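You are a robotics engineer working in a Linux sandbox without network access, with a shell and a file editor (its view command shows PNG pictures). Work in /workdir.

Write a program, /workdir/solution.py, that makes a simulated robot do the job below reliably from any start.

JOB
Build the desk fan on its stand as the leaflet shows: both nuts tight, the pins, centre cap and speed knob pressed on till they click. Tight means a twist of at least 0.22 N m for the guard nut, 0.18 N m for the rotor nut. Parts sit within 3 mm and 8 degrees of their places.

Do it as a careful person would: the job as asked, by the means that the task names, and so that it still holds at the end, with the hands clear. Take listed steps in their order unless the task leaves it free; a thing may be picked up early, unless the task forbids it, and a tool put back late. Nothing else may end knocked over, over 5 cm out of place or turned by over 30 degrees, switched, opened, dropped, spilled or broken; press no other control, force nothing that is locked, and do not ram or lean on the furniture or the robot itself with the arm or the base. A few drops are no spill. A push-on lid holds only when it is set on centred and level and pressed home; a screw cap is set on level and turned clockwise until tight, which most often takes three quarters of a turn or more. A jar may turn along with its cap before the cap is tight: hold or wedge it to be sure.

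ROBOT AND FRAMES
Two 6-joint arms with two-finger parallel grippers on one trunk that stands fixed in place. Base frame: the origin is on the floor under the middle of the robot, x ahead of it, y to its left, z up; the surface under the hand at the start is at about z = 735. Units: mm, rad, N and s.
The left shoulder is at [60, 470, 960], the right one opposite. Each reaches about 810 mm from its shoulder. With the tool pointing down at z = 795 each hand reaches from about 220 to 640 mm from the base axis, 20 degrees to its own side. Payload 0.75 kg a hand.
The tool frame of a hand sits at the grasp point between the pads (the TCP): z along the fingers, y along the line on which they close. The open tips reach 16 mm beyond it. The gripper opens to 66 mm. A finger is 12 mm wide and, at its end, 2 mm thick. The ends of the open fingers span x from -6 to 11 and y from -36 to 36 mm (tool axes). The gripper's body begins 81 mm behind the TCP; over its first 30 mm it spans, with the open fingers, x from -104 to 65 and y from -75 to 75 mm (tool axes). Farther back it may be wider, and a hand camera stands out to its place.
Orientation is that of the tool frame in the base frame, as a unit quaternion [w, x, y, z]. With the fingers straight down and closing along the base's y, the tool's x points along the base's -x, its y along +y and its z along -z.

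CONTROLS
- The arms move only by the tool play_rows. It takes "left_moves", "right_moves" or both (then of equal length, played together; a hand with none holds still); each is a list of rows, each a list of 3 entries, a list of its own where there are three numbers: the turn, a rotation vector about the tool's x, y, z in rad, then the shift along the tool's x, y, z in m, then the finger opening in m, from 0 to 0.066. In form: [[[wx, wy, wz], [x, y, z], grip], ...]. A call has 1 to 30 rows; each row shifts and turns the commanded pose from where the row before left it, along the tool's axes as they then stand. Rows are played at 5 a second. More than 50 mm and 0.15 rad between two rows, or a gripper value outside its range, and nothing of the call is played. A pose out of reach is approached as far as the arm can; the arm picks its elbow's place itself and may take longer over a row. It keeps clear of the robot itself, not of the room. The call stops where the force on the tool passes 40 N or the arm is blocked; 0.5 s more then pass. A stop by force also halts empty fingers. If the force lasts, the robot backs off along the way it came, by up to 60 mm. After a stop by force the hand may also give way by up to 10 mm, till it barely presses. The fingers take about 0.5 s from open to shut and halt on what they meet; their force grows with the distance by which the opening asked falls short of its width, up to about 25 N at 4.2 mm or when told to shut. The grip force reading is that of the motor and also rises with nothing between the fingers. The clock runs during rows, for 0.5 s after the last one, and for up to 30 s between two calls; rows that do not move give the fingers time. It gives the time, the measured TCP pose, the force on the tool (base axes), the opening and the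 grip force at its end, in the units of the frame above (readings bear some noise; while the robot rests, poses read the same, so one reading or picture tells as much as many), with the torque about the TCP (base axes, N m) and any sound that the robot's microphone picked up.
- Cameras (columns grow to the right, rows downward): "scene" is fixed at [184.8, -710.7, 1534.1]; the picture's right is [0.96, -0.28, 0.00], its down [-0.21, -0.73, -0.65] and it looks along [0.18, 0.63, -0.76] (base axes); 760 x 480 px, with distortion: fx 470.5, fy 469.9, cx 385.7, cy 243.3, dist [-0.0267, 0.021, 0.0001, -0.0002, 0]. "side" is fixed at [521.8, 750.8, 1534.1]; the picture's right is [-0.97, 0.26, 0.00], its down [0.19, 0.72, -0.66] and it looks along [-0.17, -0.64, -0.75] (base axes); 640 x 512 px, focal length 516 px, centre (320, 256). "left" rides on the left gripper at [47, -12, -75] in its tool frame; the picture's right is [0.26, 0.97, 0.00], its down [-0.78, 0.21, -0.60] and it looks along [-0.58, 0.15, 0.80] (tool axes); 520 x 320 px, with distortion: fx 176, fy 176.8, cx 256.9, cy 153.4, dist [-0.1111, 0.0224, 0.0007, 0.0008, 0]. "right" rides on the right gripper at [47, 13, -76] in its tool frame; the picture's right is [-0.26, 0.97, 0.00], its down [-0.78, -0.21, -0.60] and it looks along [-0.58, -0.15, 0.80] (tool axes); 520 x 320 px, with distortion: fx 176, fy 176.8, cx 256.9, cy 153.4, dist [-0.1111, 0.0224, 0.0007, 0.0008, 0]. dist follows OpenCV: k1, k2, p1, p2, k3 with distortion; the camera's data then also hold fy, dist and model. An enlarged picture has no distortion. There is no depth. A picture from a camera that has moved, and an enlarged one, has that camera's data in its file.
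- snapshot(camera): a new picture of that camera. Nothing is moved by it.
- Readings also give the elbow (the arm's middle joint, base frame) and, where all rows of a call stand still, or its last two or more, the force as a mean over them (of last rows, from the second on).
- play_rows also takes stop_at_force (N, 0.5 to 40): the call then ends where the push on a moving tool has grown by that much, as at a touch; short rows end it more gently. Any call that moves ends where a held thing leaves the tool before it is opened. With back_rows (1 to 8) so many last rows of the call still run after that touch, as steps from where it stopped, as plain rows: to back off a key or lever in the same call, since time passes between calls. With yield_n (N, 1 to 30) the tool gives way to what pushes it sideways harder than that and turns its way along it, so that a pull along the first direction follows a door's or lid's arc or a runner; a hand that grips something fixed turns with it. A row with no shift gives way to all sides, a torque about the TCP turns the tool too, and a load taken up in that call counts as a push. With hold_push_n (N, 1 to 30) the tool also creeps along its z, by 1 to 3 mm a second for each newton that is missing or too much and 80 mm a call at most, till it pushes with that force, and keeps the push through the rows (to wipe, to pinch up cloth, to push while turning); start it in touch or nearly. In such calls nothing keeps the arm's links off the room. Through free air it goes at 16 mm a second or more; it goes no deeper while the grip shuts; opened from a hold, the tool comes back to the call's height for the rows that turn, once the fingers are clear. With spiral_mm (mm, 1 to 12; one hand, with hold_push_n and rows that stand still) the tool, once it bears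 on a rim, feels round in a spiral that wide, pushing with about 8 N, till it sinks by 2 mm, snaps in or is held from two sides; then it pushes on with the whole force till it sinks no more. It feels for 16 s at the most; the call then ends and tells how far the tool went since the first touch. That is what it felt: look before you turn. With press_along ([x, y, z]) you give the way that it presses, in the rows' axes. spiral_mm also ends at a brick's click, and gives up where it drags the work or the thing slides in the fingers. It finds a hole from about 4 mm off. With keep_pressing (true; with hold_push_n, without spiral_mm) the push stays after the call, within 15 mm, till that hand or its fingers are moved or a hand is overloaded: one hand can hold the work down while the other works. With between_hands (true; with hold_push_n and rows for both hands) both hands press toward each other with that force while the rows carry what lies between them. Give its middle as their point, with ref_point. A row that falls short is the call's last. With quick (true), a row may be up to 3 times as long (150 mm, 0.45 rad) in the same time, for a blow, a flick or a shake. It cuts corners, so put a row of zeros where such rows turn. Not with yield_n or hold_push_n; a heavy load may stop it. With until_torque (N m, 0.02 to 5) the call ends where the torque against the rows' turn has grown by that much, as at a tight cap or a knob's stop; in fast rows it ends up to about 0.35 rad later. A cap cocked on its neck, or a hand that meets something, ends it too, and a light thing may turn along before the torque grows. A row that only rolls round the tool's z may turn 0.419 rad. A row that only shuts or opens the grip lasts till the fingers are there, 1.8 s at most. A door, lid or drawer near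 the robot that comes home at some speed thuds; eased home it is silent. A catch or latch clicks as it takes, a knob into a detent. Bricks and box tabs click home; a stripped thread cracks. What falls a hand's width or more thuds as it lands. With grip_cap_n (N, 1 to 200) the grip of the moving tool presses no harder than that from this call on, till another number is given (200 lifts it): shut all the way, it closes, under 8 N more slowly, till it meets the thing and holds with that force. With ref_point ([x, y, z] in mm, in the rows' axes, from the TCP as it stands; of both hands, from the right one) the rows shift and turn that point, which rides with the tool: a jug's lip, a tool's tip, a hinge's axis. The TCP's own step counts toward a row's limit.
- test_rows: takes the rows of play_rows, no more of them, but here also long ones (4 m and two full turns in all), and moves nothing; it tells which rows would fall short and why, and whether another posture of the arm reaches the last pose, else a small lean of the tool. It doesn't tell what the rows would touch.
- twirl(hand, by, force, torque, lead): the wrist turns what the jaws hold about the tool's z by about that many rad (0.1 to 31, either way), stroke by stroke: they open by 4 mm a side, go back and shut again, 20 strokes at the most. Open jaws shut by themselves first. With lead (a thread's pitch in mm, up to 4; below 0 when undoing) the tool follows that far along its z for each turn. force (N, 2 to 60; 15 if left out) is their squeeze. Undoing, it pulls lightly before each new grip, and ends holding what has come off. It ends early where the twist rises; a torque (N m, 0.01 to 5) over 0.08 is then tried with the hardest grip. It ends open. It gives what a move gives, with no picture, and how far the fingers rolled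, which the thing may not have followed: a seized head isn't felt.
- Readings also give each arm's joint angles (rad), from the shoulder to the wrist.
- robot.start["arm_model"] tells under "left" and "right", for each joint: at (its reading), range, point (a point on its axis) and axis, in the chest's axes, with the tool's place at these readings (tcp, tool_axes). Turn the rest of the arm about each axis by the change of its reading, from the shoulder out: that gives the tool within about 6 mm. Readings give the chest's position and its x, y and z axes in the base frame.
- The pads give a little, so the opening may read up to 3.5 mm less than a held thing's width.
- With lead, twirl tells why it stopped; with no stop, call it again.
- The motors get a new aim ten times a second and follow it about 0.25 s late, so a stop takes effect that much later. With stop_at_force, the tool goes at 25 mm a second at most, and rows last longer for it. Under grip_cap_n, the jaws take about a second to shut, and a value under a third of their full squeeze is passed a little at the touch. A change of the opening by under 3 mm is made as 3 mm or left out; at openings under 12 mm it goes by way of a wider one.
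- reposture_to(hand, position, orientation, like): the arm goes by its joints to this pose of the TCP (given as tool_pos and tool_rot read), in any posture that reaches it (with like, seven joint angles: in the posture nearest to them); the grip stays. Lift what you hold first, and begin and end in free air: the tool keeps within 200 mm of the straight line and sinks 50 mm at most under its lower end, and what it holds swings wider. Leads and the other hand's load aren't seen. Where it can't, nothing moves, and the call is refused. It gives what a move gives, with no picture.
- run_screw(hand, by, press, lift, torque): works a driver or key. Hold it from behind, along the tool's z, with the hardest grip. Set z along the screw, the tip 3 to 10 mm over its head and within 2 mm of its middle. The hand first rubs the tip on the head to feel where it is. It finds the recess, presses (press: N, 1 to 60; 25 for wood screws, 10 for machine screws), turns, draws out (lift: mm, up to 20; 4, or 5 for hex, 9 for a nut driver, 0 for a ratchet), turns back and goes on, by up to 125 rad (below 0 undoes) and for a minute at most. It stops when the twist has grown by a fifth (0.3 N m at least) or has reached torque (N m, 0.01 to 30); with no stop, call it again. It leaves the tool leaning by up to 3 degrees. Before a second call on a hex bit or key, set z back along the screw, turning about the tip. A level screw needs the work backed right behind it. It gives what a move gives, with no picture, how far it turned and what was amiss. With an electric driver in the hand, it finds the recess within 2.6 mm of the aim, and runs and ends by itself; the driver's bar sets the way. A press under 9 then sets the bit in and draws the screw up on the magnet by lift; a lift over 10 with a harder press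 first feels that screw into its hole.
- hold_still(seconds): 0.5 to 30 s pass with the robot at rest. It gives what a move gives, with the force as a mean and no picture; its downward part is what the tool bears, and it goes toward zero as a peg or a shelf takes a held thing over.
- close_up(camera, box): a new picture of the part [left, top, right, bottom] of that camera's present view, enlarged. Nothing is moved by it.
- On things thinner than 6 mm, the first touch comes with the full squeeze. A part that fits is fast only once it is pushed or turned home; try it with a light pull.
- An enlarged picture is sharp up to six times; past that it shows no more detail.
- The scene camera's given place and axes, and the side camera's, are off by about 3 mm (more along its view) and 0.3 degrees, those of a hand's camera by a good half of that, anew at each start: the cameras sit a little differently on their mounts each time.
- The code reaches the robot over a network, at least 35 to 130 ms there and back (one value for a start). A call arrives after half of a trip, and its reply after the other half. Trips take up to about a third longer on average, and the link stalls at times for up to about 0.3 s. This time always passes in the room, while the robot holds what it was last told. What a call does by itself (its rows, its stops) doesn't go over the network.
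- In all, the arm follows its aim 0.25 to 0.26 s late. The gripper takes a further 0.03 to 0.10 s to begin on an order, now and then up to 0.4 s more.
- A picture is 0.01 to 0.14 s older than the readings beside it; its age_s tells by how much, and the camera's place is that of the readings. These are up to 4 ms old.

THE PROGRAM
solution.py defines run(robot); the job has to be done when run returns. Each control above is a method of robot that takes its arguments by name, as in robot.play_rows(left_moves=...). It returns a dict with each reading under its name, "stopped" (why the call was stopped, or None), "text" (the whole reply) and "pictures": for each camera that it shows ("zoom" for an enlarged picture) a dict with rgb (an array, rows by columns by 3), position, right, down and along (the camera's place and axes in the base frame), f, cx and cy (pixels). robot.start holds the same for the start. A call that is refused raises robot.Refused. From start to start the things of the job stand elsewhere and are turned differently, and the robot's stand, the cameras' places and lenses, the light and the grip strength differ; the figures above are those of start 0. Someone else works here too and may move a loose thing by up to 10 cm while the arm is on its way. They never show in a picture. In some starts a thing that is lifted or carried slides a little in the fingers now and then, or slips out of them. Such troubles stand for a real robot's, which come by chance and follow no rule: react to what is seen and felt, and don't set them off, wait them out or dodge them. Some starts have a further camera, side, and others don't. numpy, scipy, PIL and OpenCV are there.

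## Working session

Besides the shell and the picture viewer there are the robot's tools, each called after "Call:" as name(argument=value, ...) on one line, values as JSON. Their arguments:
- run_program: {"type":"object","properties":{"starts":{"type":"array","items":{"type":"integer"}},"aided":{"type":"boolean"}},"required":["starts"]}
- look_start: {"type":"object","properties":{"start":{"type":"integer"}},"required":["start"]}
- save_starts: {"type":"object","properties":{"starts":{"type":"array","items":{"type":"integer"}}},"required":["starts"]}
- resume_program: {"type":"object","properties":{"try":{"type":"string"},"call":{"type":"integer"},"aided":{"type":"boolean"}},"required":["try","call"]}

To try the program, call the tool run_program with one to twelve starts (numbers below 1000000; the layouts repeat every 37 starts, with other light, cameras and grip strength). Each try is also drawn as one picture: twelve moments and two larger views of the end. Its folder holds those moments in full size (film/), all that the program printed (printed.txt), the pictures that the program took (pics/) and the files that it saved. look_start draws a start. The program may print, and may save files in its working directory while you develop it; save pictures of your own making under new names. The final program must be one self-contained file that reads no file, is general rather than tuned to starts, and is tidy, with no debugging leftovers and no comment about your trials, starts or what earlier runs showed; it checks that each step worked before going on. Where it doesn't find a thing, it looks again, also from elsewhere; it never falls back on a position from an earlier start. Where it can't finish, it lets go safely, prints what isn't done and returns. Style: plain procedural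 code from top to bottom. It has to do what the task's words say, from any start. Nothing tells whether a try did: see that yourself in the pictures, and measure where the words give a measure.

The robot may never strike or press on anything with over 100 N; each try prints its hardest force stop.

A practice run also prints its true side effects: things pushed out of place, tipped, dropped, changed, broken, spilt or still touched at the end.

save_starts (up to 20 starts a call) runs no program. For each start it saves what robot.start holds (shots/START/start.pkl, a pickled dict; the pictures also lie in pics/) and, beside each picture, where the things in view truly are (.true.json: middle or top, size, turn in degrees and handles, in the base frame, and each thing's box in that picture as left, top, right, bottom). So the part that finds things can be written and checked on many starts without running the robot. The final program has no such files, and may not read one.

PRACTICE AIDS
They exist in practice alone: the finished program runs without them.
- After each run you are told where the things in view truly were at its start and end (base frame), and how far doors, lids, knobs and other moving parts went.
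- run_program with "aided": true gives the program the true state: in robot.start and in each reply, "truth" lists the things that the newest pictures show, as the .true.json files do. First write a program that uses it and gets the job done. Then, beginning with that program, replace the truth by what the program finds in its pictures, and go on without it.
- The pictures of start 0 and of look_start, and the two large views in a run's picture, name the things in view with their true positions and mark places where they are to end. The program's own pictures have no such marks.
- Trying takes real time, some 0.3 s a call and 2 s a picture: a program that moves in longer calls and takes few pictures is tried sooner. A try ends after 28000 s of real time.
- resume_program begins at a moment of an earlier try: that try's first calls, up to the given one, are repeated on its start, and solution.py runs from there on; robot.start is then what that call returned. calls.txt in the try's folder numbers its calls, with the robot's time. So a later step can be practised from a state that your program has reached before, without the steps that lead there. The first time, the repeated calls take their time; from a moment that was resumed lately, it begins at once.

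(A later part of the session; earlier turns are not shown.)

```bash
cd /workdir && cat dev/src/60_planning.py dev/src/65_finding.py
```

```text
# ---------------------------------------------------------------- planning grips and ways

# kind: the width between the fingers, the height of the fingertips on the part, and the gap at each open finger
GRIPS = {"stand": (32, 101, 8), "knob": (26, 6, 7), "rear guard": (4, 34, 8), "guard nut": (50, 6, 7),
         "spacer": (20, 4, 7), "hub": (52, 8, 7), "blade": (11, 18, 6), "cover": (52, 7, 7),
         "rotor nut": (28, 6, 7), "front guard": (44, 53, 8), "pin": (13, 4.2, 6), "cap": (38, 3.5, 7)}
TILTS = (0, 15, 28, 38, 47)
RELAY = 1.5  # what it costs to put a part down on its way and take it anew


def tips_at(p, yaw, tilt):
    """The tool's pose with the lower corner of its fingertips at the height of p."""
    return pointing(np.add(p, (0, 0, 4 * abs(np.sin(tilt)))), yaw, tilt) @ frame(-TIP)


def raised(T, mm):
    return frame((0, 0, mm)) @ T


def robot_body(hand):
    """The robot's platform, the arm's own foot, and the place where the other arm is parked."""
    shape, (x, y, z) = new_shape(), SHOULDER[hand]
    add_block(shape, rectangle(-100, 182, -600, 600, z - 228), (0, 0, 100))
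    add_disc(shape, z - 128, z - 50, 110, x=x, y=y)
    add_disc(shape, z - 50, z + 50, 62, x=x, y=y)
    add_block(shape, rectangle(-50, 150, -y * 0.25, -y, JOB.table + 240), (0, 0, 330))
    return shape


def hand_balls(opening):
    """Balls (place and radius) that fill the hand."""
    balls = [(x, side * (opening / 2 + y), z, r) for side in (-1, 1)
             for z, x0, x1, y, r in ((15, 0, 7.5, 1, 1), (9, -1.5, 8, 2.3, 2), (1, -3, 8.5, 4.3, 3),
                                     (-9, -5, 9, 6.8, 4.7), (-22, -7, 10, 10, 7), (-42, -17, 16, 14, 10),
                                     (-65, -17, 16, 14, 10))
             for x in (x0, (x0 + x1) / 2, x1)]
    balls += [(x, y, -97, 17) for x in (-16, 16) for y in (-60, -30, 0, 30, 60)]
    balls += [(50, y, -84, 16) for y in (-12, 12)] + [(x, y, -103, 22) for x in (-84, -50) for y in (-8, 8)]
    balls += [(-88, 0, -135, 28), (-45, 0, -135, 28), (0, 0, -135, 42), (0, 0, -185, 38)]
    return np.array(balls, float)


def distances(shape, points):
    """How far each point lies from the shape's solids."""
    t, out = shape["tubes"], np.full(len(points), 1e3)
    if len(t):
        axis, length = unit(t[:, 3:6] - t[:, :3]), norm(t[:, 3:6] - t[:, :3], axis=1)
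        along = points @ axis.T - (t[:, :3] * axis).sum(1)
        square = (points ** 2).sum(1)[:, None] - 2 * points @ t[:, :3].T + (t[:, :3] ** 2).sum(1) - along ** 2
        radius = np.sqrt(np.maximum(square, 0))
        across = np.maximum(radius - t[:, 6:8].max(1), np.where(t[:, 8] > 0, t[:, 8] - radius, -1e3))
        beyond = np.maximum(-along, along - length)
        outside = np.hypot(np.maximum(across, 0), np.maximum(beyond, 0))
        out = (outside + np.minimum(np.maximum(across, beyond), 0)).min(1)
    for planes in shape["blocks"]:
        out = np.minimum(out, (points @ planes[:, :3].T - planes[:, 3]).max(1))
    return out


def standing(*left_out):
    """The pairs of shape and pose of all things in the room."""
    return [(shape_of(name), where(name)) for name in parts() if name not in left_out] + JOB.walls


def obstacles(hand, things):
    """What the hand must keep clear of: each thing's shape, the inverse of its pose, and its size."""
    return [(shape, inv(X), norm(shape["edges"][:, :3], axis=1).max())
            for shape, X in things + [(robot_body(hand), np.eye(4))]]


def room_around(balls, things, enough=30.0):
    """Each ball's distance to the nearest thing, as far as it is less than enough."""
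    room = np.full(len(balls), enough)
    for shape, back, size in things:
        points = apply(back, balls[:, :3])
        near = norm(points, axis=1) < size + balls[:, 3] + enough
        if near.any():
            room[near] = np.minimum(room[near], distances(shape, points[near]) - balls[near, 3])
    return room


def forearm_balls(hand, q):
    _, points, _ = linkage(hand, q)
    return np.c_[np.linspace(points[3], points[2], 6), np.full(6, 40.0)]


def arm_cost(hand, T, rise):
    """How awkward it is for the arm to come down by rise mm to each tool pose; infinite where it cannot."""
    low, high = joints_to(hand, T), joints_to(hand, raised(T, rise))
    elbow = np.minimum(low[..., 2], high[..., 2])
    roll = np.maximum(abs(low), abs(high))[..., [3, 5]].max(-1)
    cost = (12 * np.maximum(0.95 - elbow, 0) ** 2 + 4 * np.maximum(0.6 - low[..., 4], 0) + 8 * np.maximum(roll - 2.5, 0)
            + 0.1 * abs(low[..., 5]) + 2 * np.arccos(np.clip(-T[..., 2, 2], -1, 1)) ** 2)
    return np.where(np.isnan(cost), np.inf, cost)


def crowding(hand, T, opening, things, rise):
    """How tight it is for the hand to come down by rise mm to T with its fingers so far open."""
    balls = hand_balls(opening)
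    wanted = np.clip(2 + 0.12 * (15 - balls[:, 2]), 2, 14)
    balls[:, :3] = apply(T, balls[:, :3])
    swept = [balls + (0, 0, z, 0) for z in np.linspace(0, rise, 4)]
    room = room_around(np.concatenate(swept + [forearm_balls(hand, joints_to(hand, T))]), things)
    beside = room[:4 * len(balls)].reshape(4, -1).min(0)
    beside = np.minimum(beside, balls[:, 2] - balls[:, 3] - JOB.table + 2 * (balls[:, 3] < 2.5))
    share = min((beside / wanted).min(), room[4 * len(balls):].min() / 15)
    return np.inf if share < 0.5 else 3 * max(1.6 - share, 0) ** 2


def grips_on(kind, X):
    """The tool poses, in the part's frame, that hold it as it stands or lies at X, and the widths that they meet."""
    width, height, _ = GRIPS[kind]
    tilts, turns = np.array(TILTS) * DEG, np.arange(24) * PI / 12
    if lean_of(X) > 45 * DEG:
        middle, heading = apply(X, (0, 0, 7)), np.arctan2(-X[1, 2], -X[0, 2])
        grips = [(upright(yaw=roll * DEG) @ inv(X) @ tips_at((*middle[:2], JOB.table + 2.3), heading + turn, tilt * DEG), width)
                 for turn in (0, PI) for tilt in (-36, -28, -15, 0, 15, 28, 36, 45) for roll in (0, -11, 11)]
    elif kind == "blade":
        grips = [(tips_at((0, 0, height), k * PI / 2, tilt), (width, 6.4)[k % 2]) for k in range(4) for tilt in tilts]
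    elif kind == "rear guard":
        grips = [(upright(yaw=turn) @ tips_at((89, 0, height), side * PI / 2, tilt), width)
                 for turn in turns[np.isin(np.arange(24) % 6, (0, 1, 5))] for side in (-1, 1) for tilt in tilts]
    else:
        centred = frame((2.5 * (kind in TIGHT), 0, 0))  # a nut's axis has to be that of the wrist
        grips = [(tips_at((0, 0, height), turn, tilt) @ centred, width) for turn in turns for tilt in tilts]
    return np.array([T for T, _ in grips]), np.array([w for _, w in grips], float)


def holding_costs(poses, grips, openings, things, rise, head_start=0.0, span=np.inf):
    """The cost of each hand, pose of the part and grip. Only those are worked out that, with their head start,
    come within span of the best; the others count as infinite."""
    tools, known, things = poses[:, None] @ grips, {}, [obstacles(hand, things) for hand in HANDS]
    cost = np.array([arm_cost(hand, tools, rise) for hand in HANDS])
    for hand, T in JOB.tried:
        cost[HANDS.index(hand)] += 1.5 * (norm((tools - T)[..., :3, :] * [300, 300, 300, 1], axis=(-2, -1)) < 90)
    total, best, out = cost + head_start, np.inf, np.full(cost.shape, np.inf)
    for h, p, g in zip(*np.unravel_index(np.argsort(total, None), total.shape)):
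        if total[h, p, g] >= best + span:
            break
        key = (h, openings[g], *np.round(tools[p, g, :3].ravel(), 1))
        if key not in known:
            known[key] = crowding(HANDS[h], tools[p, g], openings[g], things[h], rise)
        out[h, p, g] = cost[h, p, g] + known[key]
        best = min(best, total[h, p, g] + known[key])
    return out


def taking_costs(name, things):
    """The grips on the part, their widths, the openings for them, and the cost of each hand and grip."""
    kind, X = NODES[name]["kind"], where(name)
    grips, widths = grips_on(kind, X)
    openings = np.minimum(widths + 2 * GRIPS[kind][2], 66)
    return grips, widths, openings, holding_costs(X[None], grips, openings, things + [(shape_of(name), X)], 35)


def footprint(shape, X):
    """The outline of a thing on the table's map."""
    return cv2.convexHull(np.int32(apply(X, shape["edges"][:, :3])[:, 1::-1] - CORNER[::-1]))


def free_spots(name):
    """Poses in which the part could rest on the table the way it last did, and what each adds to the cost."""
    X, free = NODES[name]["rest"], JOB.ground.copy()
    for shape, Y in standing(name) + JOB.planned:
        cv2.fillConvexPoly(free, footprint(shape, Y), 0)
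    (v, u), radius = cv2.minEnclosingCircle(footprint(shape_of(name), X))
    middle = np.r_[CORNER + (u, v), 0]
    room = cv2.distanceTransform(free, cv2.DIST_L2, 3)[::25, ::25] - radius
    places, room = np.c_[GRID[::25, ::25][room > 14], np.zeros((room > 14).sum())], room[room > 14]
    turns = np.array([upright(yaw=k * PI / 6) @ moved(X, -middle) for k in range(12)])
    detour = 0.001 * norm((places - where(name)[:3, 3])[:, :2], axis=1) + 0.02 * np.maximum(40 - room, 0)
    return (frame(places)[:, None] @ turns).reshape(-1, 4, 4), np.repeat(detour, len(turns))


def plan(name, goals, rise, straight=False, aside=False, relay=RELAY):
    """The easiest way to take the part to one of the goals, or to a spot on the table if it is easier to go on
    from there (with aside, in any case). With straight, only a grip along its axis will do at the goal."""
    others = standing(name)
    grips, widths, openings, taking = taking_costs(name, others)
    barred = np.where(straight & (grips[:, 2, 2] > -0.999), np.inf, 0)
    putting = holding_costs(goals, grips, widths + 8, [] if aside else others, rise, barred, 4) + barred

    def best_of(total, poses, final):
        h, p, g = np.unravel_index(total.argmin(), total.shape)
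        return {"cost": total.min(), "hand": HANDS[h], "grip": grips[g], "width": widths[g], "opening": openings[g],
                "goal": poses[p], "index": p, "final": final}

    best, onward = best_of(taking + putting + (np.inf if aside else 0), goals, True), putting.min(1, keepdims=True)
    if best["cost"] <= taking.min() + onward.min() + relay:
        return best
    spots, detour = free_spots(name)
    reach = np.array([arm_cost(hand, spots[:, None] @ grips, 35) for hand in HANDS])
    least = (taking + reach).min((0, 2)) + (reach + onward).min((0, 2)) + detour + relay
    for k in np.argsort(least)[:150]:
        if least[k] + 0.2 >= best["cost"]:
            break
        second = holding_costs(spots[k:k + 1], grips, openings, others + JOB.planned, 35, onward, 0) + onward
        first = holding_costs(spots[k:k + 1], grips, openings, others, 35, taking + second.min(), 0) + taking
        best = min(best, best_of(first + second.min() + detour[k] + relay, spots[k:k + 1], False),
                   key=lambda way: way["cost"])
    return best


def held_by(hand):
    return next((name for name in parts() if NODES[name]["parent"] == hand), None)


def way_is_clear(hand, path, opening, things):
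    balls, load = hand_balls(opening), held_by(hand)
    if load:
        points = apply(NODES[load]["pose"], skin_of(shape_of(load)))
        balls = np.r_[balls, np.c_[points, np.zeros(len(points))]]
    for a, b in zip(path, path[1:]):
        swept = []
        for q in np.linspace(a, b, 2 + int(norm(b - a) / 0.04)):
            swept += [np.c_[apply(true_tool(hand, q), balls[:, :3]), balls[:, 3]], forearm_balls(hand, q)]
        swept = np.concatenate(swept)
        if min(room_around(swept, things).min(), (swept[:, 2] - swept[:, 3]).min() - JOB.table) < 14:
            return False
    return True


def skin_of(shape):
    """Some points spread over the shape."""
    edges = shape["edges"]
    total = np.cumsum(norm(edges[:, :3] - edges[:, 3:6], axis=1) + 1e-6)
    marks = np.linspace(0, total[-1], 120, endpoint=False)
    index = np.searchsorted(total, marks)
    share = ((total[index] - marks) / np.diff(total, prepend=0)[index])[:, None]
    return edges[index, :3] * share + edges[index, 3:6] * (1 - share)


def column(hand, T, rise):
    """Joint readings from T straight up by rise, or as far as the arm reaches."""
    path = joints_to(hand, np.array([raised(T, z) for z in np.linspace(0, rise, 1 + int(np.ceil(rise / 25)))]))
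    return list(itertools.takewhile(lambda q: not np.isnan(q).any(), path))


def travel(hand, T, opening=None):
    """Goes up, across and down to T, as low as is clear."""
    start, things = where(hand), obstacles(hand, standing(held_by(hand)))
    widest = max(ARMS[hand]["opening"], opening or 0)
    home = joints_to(hand, pointing((350, 290 * SIDE[hand], JOB.table + 330), -0.55 * SIDE[hand], 20 * DEG))
    for via in ([], [home]):
        for level in np.arange(min(start[2, 3], T[2, 3]), JOB.table + 380, 20):
            rising = [ARMS[hand]["q"]] + column(hand, start, max(level - start[2, 3], 0))[1:]
            sinking = column(hand, T, max(level - T[2, 3], 0))[::-1]
            if sinking and way_is_clear(hand, rising[-1:] + via + sinking[:1], widest, things):
                return follow(hand, rising[1:] + via + sinking, opening, rest=1)
    raise Trouble(f"no clear way for the {hand} arm")


def park(hand):
    """Folds the arm over the robot's own stand, out of the cameras' way."""
    T = pointing((60, 240 * SIDE[hand], JOB.table + 260), -PI / 2 * SIDE[hand])
    if norm(gap(where(hand), T)[:3]) > 40:
        travel(hand, T)


def other_hand(hand):
    return HANDS[1 - HANDS.index(hand)]


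# ---------------------------------------------------------------- surveying the table

ON_TABLE = spread((1e3, 1e3, 0.1), (0.05, 0.05, 1e3))
PATROL = ((400, -0.95), (380, -0.45), (260, -0.2), (470, -0.7), (470, -0.2), (330, 0.15), (300, -1.1))


def names_of(kind):
    count = LOOKS[kind][0]
    return [kind] if count == 1 else [f"{kind} {k + 1}" for k in range(count)]


def rest_on_table(name):
    """Takes in that the part rests on the table."""
    X, rest = where(name), resting(NODES[name]["kind"])
    axis = unit(X[:3, 2] * [1, 1, 0]) if lean_of(rest) > 1 else np.array([0, 0, 1.0])
    pose = frame((*X[:2, 3], rest[2, 3]), rot(np.cross(X[:3, 2], axis)) @ X[:3, :3])
    pin_down(name, None, pose, spread((1e3, 1e3, 0.2), (2, 2, 1e3)) if lean_of(rest) > 1 else ON_TABLE)
    NODES[name]["rest"] = where(name)


def spotted(name, kind, X, camera):
    """Takes in that the camera has shown the part at X."""
    eye = where(camera + " camera")
    sight = unit(apply(inv(eye), X[:3, 3]))
    cov = spread(1.5, 5)
    cov[:3, :3] += np.outer(sight, sight) * 20 ** 2
    if name not in NODES:
        add_node(name, None, X, cov, kind=kind)
    put_node(name, camera + " camera", inv(eye) @ X, cov)
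    hang(name, None)
    rest_on_table(name)


def top_views():
    """Views of the table, first from the fixed cameras and then from the hands; the arms keep out of them."""
    for hand in HANDS:
        park(hand)
    for camera in fixed_cameras():
        yield scan(camera)
    for (radius, heading), hand in itertools.product(PATROL, HANDS):
        heading *= SIDE[hand]
        park(other_hand(hand))
        travel(hand, pointing(apply(upright(*SHOULDER[hand][:2], JOB.table, heading), (radius, 0, 250)), heading), 66)
        yield scan(hand)


def find(names):
    """Searches the table for these parts, from as many places as it takes. Gives those that it did not find."""
    missing = list(names)
    for view in top_views():
        for kind in LOOKS:
            wanted = [name for name in names_of(kind) if name in missing]
            taken = [(shape_of(name), where(name)) for name in parts() if name not in missing]
            for name, X in zip(wanted, sightings(view, kind, len(wanted), taken) if wanted else ()):
                spotted(name, kind, X, view["camera"])
                missing.remove(name)
        if not missing:
            break
    return missing


def calibrate(hand):
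    """Learns how the arm's readings err, by looking at the stand and the guards from several postures."""
    park(other_hand(hand))
    for name, turn, height in (("stand", 0.5, 220), ("stand", -0.5, 280), ("guard", 0.0, 160)):
        if name == "guard":
            name = min(("rear guard", "front guard"), key=lambda n: norm(where(n)[:3, 3] - SHOULDER[hand]))
        target = where(name)[:3, 3]
        heading = np.arctan2(*(target - SHOULDER[hand])[1::-1]) + turn
        poses = [pointing(apply(upright(*target, heading), (-back, 0, height)), heading, tilt * DEG)
                 for back, tilt in ((90, 0), (140, 10), (200, 15), (270, 25), (340, 30))]
        things = obstacles(hand, standing())
        for T in poses:
            if arm_cost(hand, T, 0) < 1.5 and crowding(hand, T, 66, things, 0) < 0.1:
                travel(hand, T)
                for large in (name, *sorted({"stand", "rear guard", "front guard"} - {name})):
                    look(hand, large)
                break


def map_ground(view):
    """Notes where the table is bare or has only parts on it, and the leaflet's board behind them."""
    free = np.uint8(view["wood"])
    depth = free.mean(1)
    first = int(np.argmax(depth > 0.5 * depth.max()))
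    for name in parts():
        outline = cv2.convexHull(np.int32(project(view, corners_of(name))))
        cv2.fillConvexPoly(free, outline, 1)
        cv2.polylines(free, [outline], True, 1, 14)
    free = cv2.medianBlur(free, 5)
    free[:first] = 0
    JOB.edge, JOB.ground = CORNER[0] + first, free
    bulky = cv2.morphologyEx(np.uint8((view["rgb"][..., 0] > 0) & (free == 0)), cv2.MORPH_OPEN, np.ones((25, 25)))
    behind = bulky[first + 300:, ::20]
    foot = np.where(behind.any(0) & (free[first:first + 300, ::20].mean(0) > 0.5), behind.argmax(0), np.nan)
    for k in np.flatnonzero(abs(np.diff(foot)) < 8):
        wall = new_shape()
        add_block(wall, rectangle(0, 20, -5, 25, 0), (70, 0, 290))
        JOB.walls.append((wall, upright(JOB.edge + 300 + foot[k:k + 2].min(), CORNER[1] + 20 * k, JOB.table)))


def survey():
    for hand in HANDS:
        find_own_fingers(hand)
    large = ["stand", "rear guard", "front guard"]
    missing = find(large)
    if missing:
        raise Trouble("could not find the " + ", ".join(missing))
    for camera, name in itertools.product(fixed_cameras(), large):
        look(camera, name)
    for hand in HANDS:
        calibrate(hand)
    missing = find([name for kind in LOOKS for name in names_of(kind) if name not in large])
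    for hand in HANDS:
        park(hand)
    map_ground(scan("scene"))
    return missing
```

```bash
cd /workdir && cat dev/src/70_handling.py dev/src/75_site.py
```

```text
# ---------------------------------------------------------------- taking parts and putting them down

def look_at_load(hand, name):
    """Looks how the part sits in the fingers now."""
    slips = [spread((mm, 0.1, mm), (deg / 4, deg, deg / 4)) for mm, deg in ((0.6, 1), (2.5, 5), (5, 14))]
    loosen(name, slips[0])
    return look(hand, name, *slips[1:], least=0.55)


def check_load(hand, name):
    if ARMS[hand]["width"] < 1 or not look_at_load(hand, name):
        raise Trouble(f"the {name} is not in the hand as it should be")


def grasp(name, way):
    hand, grip = way["hand"], way["grip"]
    park(other_hand(hand))
    hover = max(35, corners_of(name)[:, 2].max() - apply(where(name) @ grip, TIP)[2] + 12)
    travel(hand, raised(where(name) @ grip, hover), way["opening"])
    loosen(name, on_top(1.5, 5 * (NODES[name]["kind"] in ("pin", "blade", "hub"))))
    if not look(hand, name, on_top(6, 20), least=0.58):
        raise Trouble(f"the {name} is not where it was")
    slide_to(hand, raised(where(name) @ grip, hover - 22), 8, rest=1)
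    look(hand, name, on_top(6, 20))
    slide_to(hand, where(name) @ grip, 5)
    settle(hand, where(name) @ grip, (1.2, 1.2, 1.5), TIP)
    set_fingers(hand, 0, 4)
    say("grip", name, ARMS[hand]["width"], gap(where(hand), where(name) @ grip)[:3])  # dev
    if not -7 < ARMS[hand]["width"] - way["width"] < 2 or ARMS[hand]["width"] < 1:
        raise Trouble(f"the fingers did not close on the {name}")
    hang(name, hand)
    loosen(name, spread((0.7, 2, 0.4), (2, 1, 3)))


def take(name, way):
    grasp(name, way)
    slide_to(way["hand"], raised(where(way["hand"]), 28), 7, rest=1)
    check_load(way["hand"], name)


def draw_up(hand, rise):
    follow(hand, column(hand, where(hand), rise)[1:] or [ARMS[hand]["q"]], rest=1)


def let_go(hand, name, parent, by=10):
    """Opens the fingers by so much and draws the hand up from the part, which stays with parent."""
    set_fingers(hand, min(ARMS[hand]["width"] + by, 66), 3)
    hang(name, parent)
    loosen(name, spread(1.2, 2))
    rebase(hand)
    draw_up(hand, max(corners_of(name)[:, 2].max() - apply(where(hand), TIP)[2], 0) + 22)


def put_down(hand, name, X):
    travel(hand, raised(X @ inv(NODES[name]["pose"]), 18))
    look_at_load(hand, name)
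    for _ in range(4):
        slide_to(hand, raised(X @ inv(NODES[name]["pose"]), -1.5), 4, rest=1)
        if where(name)[2, 3] - X[2, 3] < 0.7:
            break
    let_go(hand, name, None)
    rest_on_table(name)
    look(hand, name, on_top(6, 20))


def fetch(name, goals, rise, straight=False):
    """Gets the part into a hand that can take it to one of the goals, by way of the table if need be."""
    for k in range(4):
        way = plan(name, goals, rise, straight, relay=RELAY * (1 + k))
        say("PLAN", name, way["hand"], "cost %.2f" % way["cost"], way["final"], way["goal"][:3, 3].round(), "tilt", (np.arccos(-np.array([(where(name) @ way["grip"])[2, 2], (way["goal"] @ way["grip"])[2, 2]])) / DEG).round())  # dev
        if way["cost"] == np.inf:
            break
        take(name, way)
        if way["final"]:
            return way
        put_down(way["hand"], name, way["goal"])
    raise Trouble(f"no way to bring the {name} to its place")


# ---------------------------------------------------------------- a place to build in

POST, LUG = (0, -112.1), 100.0
# kind: its height on the stand
SEATS = {"knob": 19.7, "rear guard": 94.6, "guard nut": 98.3, "spacer": 110.8, "hub": 120.9, "blade": 125,
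         "cover": 139.2, "rotor nut": 153.8, "front guard": 134.3, "pin": 145.3, "cap": 195.3}


def seats_for(kind):
    """Every pose, in the stand's frame, that a part of this kind may have on the fan."""
    quarters = np.array([upright(yaw=k * PI / 2) for k in range(4)])
    spins = np.array([upright(z=SEATS[kind], yaw=k * PI / 12) for k in range(24)])
    if kind == "pin":
        return (quarters[:, None] @ upright(yaw=PI / 4) @ upright(LUG) @ spins).reshape(-1, 4, 4)
    if kind in ROUND:
        return upright(*POST) @ spins if kind == "knob" else spins
    return quarters @ upright(17 * (kind == "blade"), 0, SEATS[kind])


def reach_costs(points, tilts=TILTS, rise=35):
    """For each hand, how awkward it is to bring the fingertips to the points."""
    return np.array([np.min([arm_cost(hand, pointing(points + (0, 0, 15), np.arctan2(*(points - SHOULDER[hand]).T[1::-1]),
                                                     tilt * DEG), rise) for tilt in tilts], 0) for hand in HANDS])


def loose_parts():
    return [name for name in parts() if NODES[name]["parent"] is None and name not in ("stand", "rack")]


def stages_to(sites):
    """The poses through which the stand slides to each of the sites."""
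    here = where("stand")
    turns = wrap(np.arctan2(sites[:, 1, 0], sites[:, 0, 0]) - yaw_of(here))
    return np.array([frame(here[:3, 3] + share * (sites - here)[:, :3, 3], about_z(yaw_of(here) + share * turns))
                     for share in np.arange(1, 7) / 6])


def site_costs(sites):
    """How hard it is to build the fan with its stand at each of these poses."""
    def at(x, y, z):
        return (sites @ (x, y, z, 1))[:, :3]

    lugs = [np.array([np.min([arm_cost(hand, pointing(at(LUG * np.cos(a), LUG * np.sin(a), 160), yaws + a + turn,
                                                      -45 * DEG), 30) for turn in np.arange(-2, 3) * 25 * DEG], 0)
                      for hand in HANDS]) for yaws in [np.arctan2(sites[:, 1, 0], sites[:, 0, 0])]
            for a in np.arange(1, 8, 2) * PI / 4]
    placing = {"knob": reach_costs(at(*POST, 25), (0, 15)), "guard nut": 3 * reach_costs(at(0, 0, 102), (0,), 90),
               "rotor nut": 3 * reach_costs(at(0, 0, 158), (0,), 40), "pin": np.mean(np.min(lugs, 1), 0) + np.zeros((2, 1))}
    on_shaft, total, back = 1.5 * reach_costs(at(0, 0, 130), rise=70), 0, np.linalg.inv(stages_to(sites))
    for name in loose_parts():
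        kind, outline = NODES[name]["kind"], apply(where(name), skin_of(shape_of(name))[::8])
        taking = np.minimum(reach_costs(outline.mean(0, keepdims=True)), 9)
        near = back[:, :, :2] @ np.c_[outline, np.ones(len(outline))].T
        under = ((abs(near[:, :, 0]) < 80) & (abs(near[:, :, 1] + 35) < 113)).any((0, 2))
        beside = norm(near[-1].mean(-1), axis=1) < 165 * (kind not in ("knob", "rear guard"))
        in_the_way = (under | beside) * RELAY * (4 if "guard" in kind.split()[1:] else 1)
        total = total + (placing.get(kind, on_shaft) + np.maximum(np.minimum(taking - taking.min(), RELAY), in_the_way)).min(0)
    return total


def choose_site():
    """Where the stand should be: where it is, unless another place is much easier."""
    here = where("stand")
    x, y, yaw = np.mgrid[JOB.edge + 55:600:20, -280:281:20, 0:2 * PI - 0.01:PI / 12].reshape(3, -1)
    sites = frame(np.c_[x, y, 0 * x + JOB.table], about_z(yaw))
    free = JOB.ground.copy()
    if "rack" in NODES:
        cv2.fillConvexPoly(free, footprint(SHAPES["rack"], where("rack")), 0)
    foot = stages_to(sites)[1:, :, :2] @ np.c_[SHAPES["stand"]["edges"][:20, :3], np.ones(20)].T
    u, v = np.moveaxis(np.clip(np.int32(foot - CORNER[:, None]), 0, (CELL * CELLS - 1)[:, None]), 2, 0)
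    sites = np.r_[[here], sites[(cv2.distanceTransform(free, cv2.DIST_L2, 3)[u, v] > 6).all((0, 2))]]
    cost = site_costs(sites) + 4 * (np.arange(len(sites)) > 0) + 0.003 * norm((sites - here)[:, :3, 3], axis=1)
    cost += 0.5 * norm((sites - here)[:, :3, 0], axis=1)
    grips, _, _, taking = taking_costs("stand", standing("stand"))
    best = np.argsort(cost)[:300]
    sliding = np.array([arm_cost(hand, stages_to(sites[best])[:, :, None] @ grips, 20).max(0) for hand in HANDS]) + taking
    choice = best[np.argmin(cost[best] + sliding.min((0, 2)) * (best > 0))]
    say("SITE", here[:2, 3], round(yaw_of(here) / DEG), "->", sites[choice][:2, 3], round(yaw_of(sites[choice]) / DEG), "cost", np.array([cost[choice], cost[0], cost.min()]), sliding.min((0, 2))[best == choice])  # dev
    return sites[choice], choice > 0


def in_the_way(name, planned):
    """Whether the part stands where the planned things are to be, or could not be taken from beside the fan."""
    skin = apply(where(name), skin_of(shape_of(name)))
    low = np.r_[skin, skin * (1, 1, 0) + (0, 0, JOB.table + 10)]
    if min(distances(shape, apply(inv(X), low)).min() for shape, X in planned) < 10:
        return True
    later = taking_costs(name, standing(name, "stand") + planned[:3])[3].min()
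    return later > taking_costs(name, standing(name))[3].min() + 3


def make_room(names, planned):
    """Puts aside those of the parts that are in the way of the planned things."""
    site = JOB.planned[0][1]
    for name in sorted(names, key=lambda n: norm(where(n)[:3, 3] - site[:3, 3])):
        if in_the_way(name, planned):
            kind = NODES[name]["kind"]
            way = plan(name, site @ seats_for(kind), 60, kind in TIGHT, aside=True)
            say("ASIDE", name, way["hand"], "cost %.2f" % way["cost"], way["goal"][:3, 3].round())  # dev
            if way["cost"] < np.inf:
                take(name, way)
                put_down(way["hand"], name, way["goal"])


def plan_fan(site):
    JOB.planned = [(SHAPES["stand"], site)] + [(SHAPES[kind], site @ seats_for(kind)[0])
                                               for kind in ("rear guard", "front guard")]


def slide_stand(site):
    """The stand is too heavy for one hand to carry, so it slides over the table with half its weight in the hand."""
    grips, widths, openings, taking = taking_costs("stand", standing("stand"))
    sliding = np.array([arm_cost(hand, stages_to(site[None])[:, :, None] @ grips, 20).max(0) for hand in HANDS])
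    h, _, g = np.unravel_index((taking + sliding).argmin(), taking.shape)
    hand = HANDS[h]
    grasp("stand", {"hand": hand, "grip": grips[g], "width": widths[g], "opening": openings[g]})
    for _ in range(4):
        poses = [raised(X @ grips[g], 13) for X in between(where("stand"), site, 5)]
        if not lead(hand, path_through(hand, poses), rest=2)["stopped"]:
            break
    state(hand, "slid")  # dev
    bear(hand, 0)
    let_go(hand, "stand", None)
    loosen("stand", spread((4, 4, 4), (3, 3, 6)))
    rest_on_table("stand")
    look_at_fan([*fixed_cameras(), hand])


def place_stand():
    site, elsewhere = choose_site()
    plan_fan(site)
    if elsewhere:
        JOB.planned += [(SHAPES["stand"], X) for X in stages_to(site[None])[:, 0]]
        make_room(loose_parts(), JOB.planned[:1] * 3 + JOB.planned[3:])
        slide_stand(site)
        plan_fan(where("stand"))
```

```bash
cd /workdir && cat dev/src/80_mounting.py dev/src/85_nuts.py dev/src/90_job.py
```

```text
# ---------------------------------------------------------------- mounting a part

# kind: the part that takes it, and its heights on the stand where it meets something narrow
FITS = {"knob": ("stand", 28.2), "rear guard": ("stand", 97.7), "guard nut": ("stand", 109.5),
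        "spacer": ("stand", 167, 136.4), "hub": ("stand", 167, 136.4), "blade": ("hub", 138.9),
        "cover": ("stand", 167, 155), "rotor nut": ("stand", 167), "front guard": ("rear guard", 139),
        "pin": ("front guard", 158.8), "cap": ("front guard", 201.3)}
FIRMLY = (7, 11, 15, 19, 23, 27, 30)  # N


def fan_for(kind):
    """The stand's frame as the part that takes this kind shows it."""
    base = FITS[kind][0]
    return where(base) @ upright(z=-SEATS.get(base, 0))


def height_of(name):
    return (inv(fan_for(NODES[name]["kind"])) @ where(name))[2, 3]


def mounted():
    return [name for name in parts() if NODES[name]["parent"] not in (None, *HANDS)]


def open_seats(kind):
    seats = seats_for(kind)
    for name in mounted():
        if NODES[name]["kind"] == kind:
            seats = seats[norm((fan_for(kind) @ seats - where(name))[:, :3, 3], axis=1) > 12]
    return seats


def tool_for(name, seat, height):
    """The tool's pose that holds the part over its seat, at this height on the stand."""
    return fan_for(NODES[name]["kind"]) @ raised(seat, height - seat[2, 3]) @ inv(NODES[name]["pose"])


def search_stand(camera):
    """Searches round about for the stand, with all that is on it."""
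    X, view = where("stand"), zoom(camera, corners_of("stand"), 130)
    if view:
        shape = joined(*[(shape_of(name), inv(X) @ where(name)) for name in ["stand"] + mounted()])
        cov, screen = spread((45, 45, 1.5), (0.3, 0.3, 6)), joined(*robot_parts(camera))
        best = max((fit(shape, X @ upright(yaw=k * PI / 12), cov, [view], screen) for k in range(24)),
                   key=lambda found: found["match"] * min(found["count"], 200))
        say("SEARCH", camera, best["match"], best["count"], gap(X, best["pose"]))  # dev
        if best["match"] > 0.68 and best["count"] > 100:
            put_node("stand", None, best["pose"], spread(3, 1.5))
            rest_on_table("stand")
            return True
    return False


def look_at_fan(cameras, *names):
    """Looks how the stand has shifted, and at these parts."""
    loosen("stand", on_top(1, 0.5))
    guard = [name for name in mounted() if name in ("rear guard", "front guard")][-1:]
    for last in (False, True):
        found = [look(camera, "stand", on_top(4, 4), on_top(10, 15), least=0.66) for camera in cameras]
        if any(found) or last or not any(search_stand(camera) for camera in cameras):
            break
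    for camera, name in itertools.product(cameras, dict.fromkeys(guard + list(names))):
        if name != "stand":
            look(camera, name)


def off_seat(name, seat):
    """How far the part is from the seat: mm sideways, mm too high, and degrees."""
    miss = inv(fan_for(NODES[name]["kind"]) @ seat) @ where(name)
    angle = lean_of(miss) if NODES[name]["kind"] in ROUND else norm(rotvec(miss))
    return norm(miss[:2, 3]), miss[2, 3], angle / DEG


def bring(name):
    """Fetches the part and holds it over its place. Gives the hand and the seat."""
    kind = NODES[name]["kind"]
    (base, gate, *_), seats = FITS[kind], open_seats(kind)
    way = fetch(name, fan_for(kind) @ seats, gate - SEATS[kind] + 15, kind in TIGHT)
    hand, seat = way["hand"], seats[way["index"]]
    for height in (45, 20):
        travel(hand, tool_for(name, seat, gate + height))
        check_load(hand, name)
        look_at_fan([*fixed_cameras(), hand], base, name)
    return hand, seat


def line_up(hand, name, seat, gate):
    """Holds the part just over its way in."""
    if height_of(name) < gate + 3:
        slide_to(hand, raised(where(hand), gate + 9 - height_of(name)), 4)
    slide_to(hand, tool_for(name, seat, gate + 6), 5, rest=1)
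    check_load(hand, name)
    look_at_fan([hand], FITS[NODES[name]["kind"]][0])
    ok = settle(hand, tool_for(name, seat, gate + 2.5), (0.6, 1.2, 0.8), NODES[name]["pose"][:3, 3])
    say("lined up", ok, rel(name))  # dev


def press(hand, name, forces, depth=-np.inf):
    """Presses the part down with one force after the other, till it clicks or has sunk to depth."""
    clicks = JOB.clicks
    for force in forces:
        if JOB.clicks == clicks and height_of(name) > depth:
            bear(hand, force, NODES[name]["pose"][:3, 3])
            say("bear", force, ARMS[hand]["force"], rel(name))  # dev


def feel_round(hand):
    """Feels in a spiral for the way in."""
    arm, down = ARMS[hand], (-where(hand)[2, :3]).tolist()
    if not send(hand, [arm["aim"]] * 5, hold_push_n=8, spiral_mm=3, press_along=down)["stopped"]:
        send(hand, [arm["aim"]] * 8, hold_push_n=1, press_along=down)
        arm["aim"] = arm["q"] + SAG


def enter(hand, name, seat, gate):
    """Gets the part past a narrow place. The cap is tight on its peg from the first."""
    forces, inside = FIRMLY if name == "cap" else (4,), max(gate - 2.5, seat[2, 3] + 1.5)
    for _ in range(4):
        line_up(hand, name, seat, gate)
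        push_to(hand, tool_for(name, seat, max(gate - 5.5, seat[2, 3] - 2)), 2)
        say("pushed", rel(name))  # dev
        press(hand, name, forces, inside)
        if height_of(name) > inside:
            feel_round(hand)
            say("spiral", rel(name))  # dev
            press(hand, name, forces, inside)
        check_load(hand, name)
        look_at_fan([hand], FITS[NODES[name]["kind"]][0])
        say("load", rel(name), np.array(off_seat(name, seat)))  # dev
        if height_of(name) < inside + 0.5 and off_seat(name, seat)[0] < 3:
            return
    raise Trouble(f"the {name} does not go in")


def release(hand, name, seat):
    """Lets go of the part and looks whether it sits as it should, unless a click or its twist has shown that."""
    kind = NODES[name]["kind"]
    base = FITS[kind][0]
    bear(hand, 0)
    let_go(hand, name, base)
    loosen(name, spread((0.5, 0.5, 2), 1))
    look_at_fan([*fixed_cameras(), hand], base)
    found = [look(camera, name, spread(3, 6)) for camera in (hand, *fixed_cameras())]
    aside, high, angle = off_seat(name, seat)
    say("DONE", rel(name), np.array([aside, high, angle]), [bool(f) for f in found])  # dev
    if kind not in (*CLICKING, *TIGHT) and (not any(found) or aside > 2.4 or abs(high) > 1.8 or angle > 6.5):
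        hang(name, None)
        raise Trouble(f"the {name} does not sit right")
    spin = 1e3 if kind in ROUND else 1.5
    pin_down(name, base, inv(where(base)) @ fan_for(kind) @ seat, spread((0.4, 0.4, 1), (0.7, 0.7, spin)))


def put_on(name):
    kind, clicks = NODES[name]["kind"], JOB.clicks
    hand, seat = bring(name)
    for gate in FITS[kind][1:]:
        if gate == FITS[kind][1] or height_of(name) > gate - 2.5:
            enter(hand, name, seat, gate)
    if JOB.clicks == clicks:
        push_to(hand, tool_for(name, seat, seat[2, 3] - 1))
        say("down", rel(name))  # dev
        if kind in CLICKING:
            press(hand, name, FIRMLY)
        else:
            press(hand, name, (3, 7), seat[2, 3] + 0.7)
    if kind in CLICKING and JOB.clicks == clicks:
        raise Trouble(f"the {name} did not click")
    release(hand, name, seat)


# ---------------------------------------------------------------- the nuts

STROKE = 2.85  # the wrist rolls from so far on one side to so far on the other


def rolled(hand):
    return -SIDE[hand] * ARMS[hand]["q"][5]


def roll(hand, by, step, **options):
    """Rolls the wrist, clockwise seen from the hand. Gives whether it was stopped."""
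    arm, n = ARMS[hand], int(np.ceil(abs(by) / step + 1e-6))
    for k in range(0, n, 30):
        rows = [[[0, 0, by / n], [0, 0, 0], arm["opening"] / 1000]] * min(30, n - k)
        reply = JOB.robot.play_rows(**{hand + "_moves": rows}, **options)
        take_readings(reply)
        arm["aim"] = arm["q"] if reply["stopped"] else arm["aim"] - np.eye(6)[5] * SIDE[hand] * by / n * len(rows)
        if reply["stopped"]:
            return True
    return False


def regrip(hand, name):
    """Opens, rolls back, looks how high the nut stands and takes it anew."""
    width, height, _ = GRIPS[name]
    bear(hand, 0)
    set_fingers(hand, width + 12)
    hang(name, "stand")
    rebase(hand)
    roll(hand, -STROKE - rolled(hand), 0.41)
    rebase(hand)
    loosen(name, spread((0.5, 0.5, 2), 0.5))
    look_at_fan([hand, *fixed_cameras()], name)
    say("NUT", rel(name), rel("stand", None))  # dev
    for _ in range(2):
        T = where("stand") @ tips_at((0, 0, height_of(name) + height), 0, 0) @ frame((2.5, 0, 0))
        T = T @ upright(yaw=yaw_of(inv(T) @ where(hand)))
        if settle(hand, T, (1.2, 1.5, 1.2)):
            break
    set_fingers(hand, 0, 3)
    say("regrip", gap(where(hand), T)[:3], ARMS[hand]["width"])  # dev
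    hang(name, hand)
    if ARMS[hand]["width"] < width - 8:
        raise Trouble(f"the fingers did not close on the {name}")


def tighten(hand, name, force):
    """Turns the nut on in small steps, and presses on it so that the stand does not turn along. The twist that is
    asked allows for the wrist's friction; it counts only while the fingertips are clear of what is under the nut."""
    bear(hand, force, (0, 0, TIP[2]))
    for _ in range(20):
        roll(hand, 0.03, 0.015)
        say("twist", round(-ARMS[hand]["twist"], 2), round(height_of(name), 1))  # dev
        if -ARMS[hand]["twist"] > TIGHT[name] + 0.16:
            return height_of(name) + GRIPS[name][1] > SEATS[name]
    return False


def screw_on(name):
    seat, force = upright(z=SEATS[name]), 11
    if name in mounted():
        way = plan(name, where(name)[None], 20, True, relay=np.inf)
        hand = way["hand"]
        grasp(name, way)
    else:
        hand, seat = bring(name)
        enter(hand, name, seat, FITS[name][1])
    for _ in range(20):
        step, torque = (0.1, 0.1) if height_of(name) < SEATS[name] + 2.2 else (0.35, 0.2)
        push_to(hand, raised(where(hand), -2.5))
        stopped = roll(hand, STROKE - rolled(hand), step, until_torque=torque)
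        say("stroke", round(rolled(hand), 2), stopped)  # dev
        regrip(hand, name)
        if stopped and height_of(name) < SEATS[name] + 1.2:
            if tighten(hand, name, force):
                return release(hand, name, seat)
            force = min(force + 3, 20)
            regrip(hand, name)
    raise Trouble(f"the {name} does not get tight")


# ---------------------------------------------------------------- when a step fails

def is_fast(name):
    """Whether the part cannot be lifted off where it is."""
    if name in TIGHT:
        aside, high, _ = off_seat(name, upright(z=SEATS[name]))
        return aside < 6 and -6 < high < 7.5
    return name == "stand"


def set_down(hand, name):
    """Puts what the hand holds on the nearest free spot of the table."""
    spots, detour = free_spots(name)
    grip = inv(NODES[name]["pose"])
    cost = holding_costs(spots, grip[None], [66], standing(name) + JOB.planned, 35, detour[:, None], 3)
    cost = cost[HANDS.index(hand), :, 0] + detour
    if cost.min() == np.inf:
        raise Trouble(f"no room to put the {name} down")
    put_down(hand, name, spots[cost.argmin()])


def free_hands():
    """Sets down what the hands still hold and draws them back."""
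    for hand in HANDS:
        name = held_by(hand)
        bear(hand, 0)
        if name and not is_fast(name) and ARMS[hand]["width"] > 1:
            draw_up(hand, 40)
            set_down(hand, name)
        else:
            set_fingers(hand, min(ARMS[hand]["width"] + 12, 66), 3)
            if name:
                hang(name, "stand" if name in TIGHT and is_fast(name) else None)
            draw_up(hand, 60)
    for hand in HANDS:
        park(hand)


def take_stock():
    """Looks whether the stand and the loose parts are where they were, and searches for those that are not."""
    look_at_fan(fixed_cameras())
    gone = [name for name in loose_parts() if not any(look(camera, name, least=0.65) for camera in fixed_cameras())]
    say("GONE", gone)  # dev
    missing = find(gone) if gone else []
    say("MISSING", missing)  # dev


def attempt(step, name):
    """Does the step; after any trouble it clears the hands, looks around and begins the step anew."""
    last = None
    for _ in range(6):
        try:
            if last:
                free_hands()
                take_stock()
            return step(name)
        except (Trouble, JOB.robot.Refused) as trouble:
            say("TROUBLE", trouble)  # dev
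            last = trouble
            JOB.tried += [(hand, where(hand)) for hand in HANDS]
    raise Trouble(last)


# ---------------------------------------------------------------- the job

STEPS = [name for kind in ("stand", *SEATS) for name in names_of(kind)]  # the leaflet's order


def carry_out(name):
    if name == "stand":
        if JOB.ground is None:
            survey()
            checkpoint("survey")  # dev
        return place_stand()
    if name not in NODES and find([name]):
        raise Trouble(f"could not find the {name}")
    if name == "rear guard":
        plan_fan(where("stand"))
        make_room([other for other in loose_parts() if other != name], JOB.planned)
    (screw_on if name in TIGHT else put_on)(name)


def run(robot):
    begin(robot)
    for done, name in enumerate(STEPS):
        try:
            say("=====", name)  # dev
            attempt(carry_out, name)
            checkpoint(name)  # dev
        except Trouble as trouble:
            print(f"Stopped because {trouble}. Not done: {', '.join(STEPS[done:])}.")
            break
    else:
        print("The fan is built.")
    try:
        free_hands()
    except (Trouble, robot.Refused) as trouble:
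        print(f"The hands could not be drawn back: {trouble}.")
```

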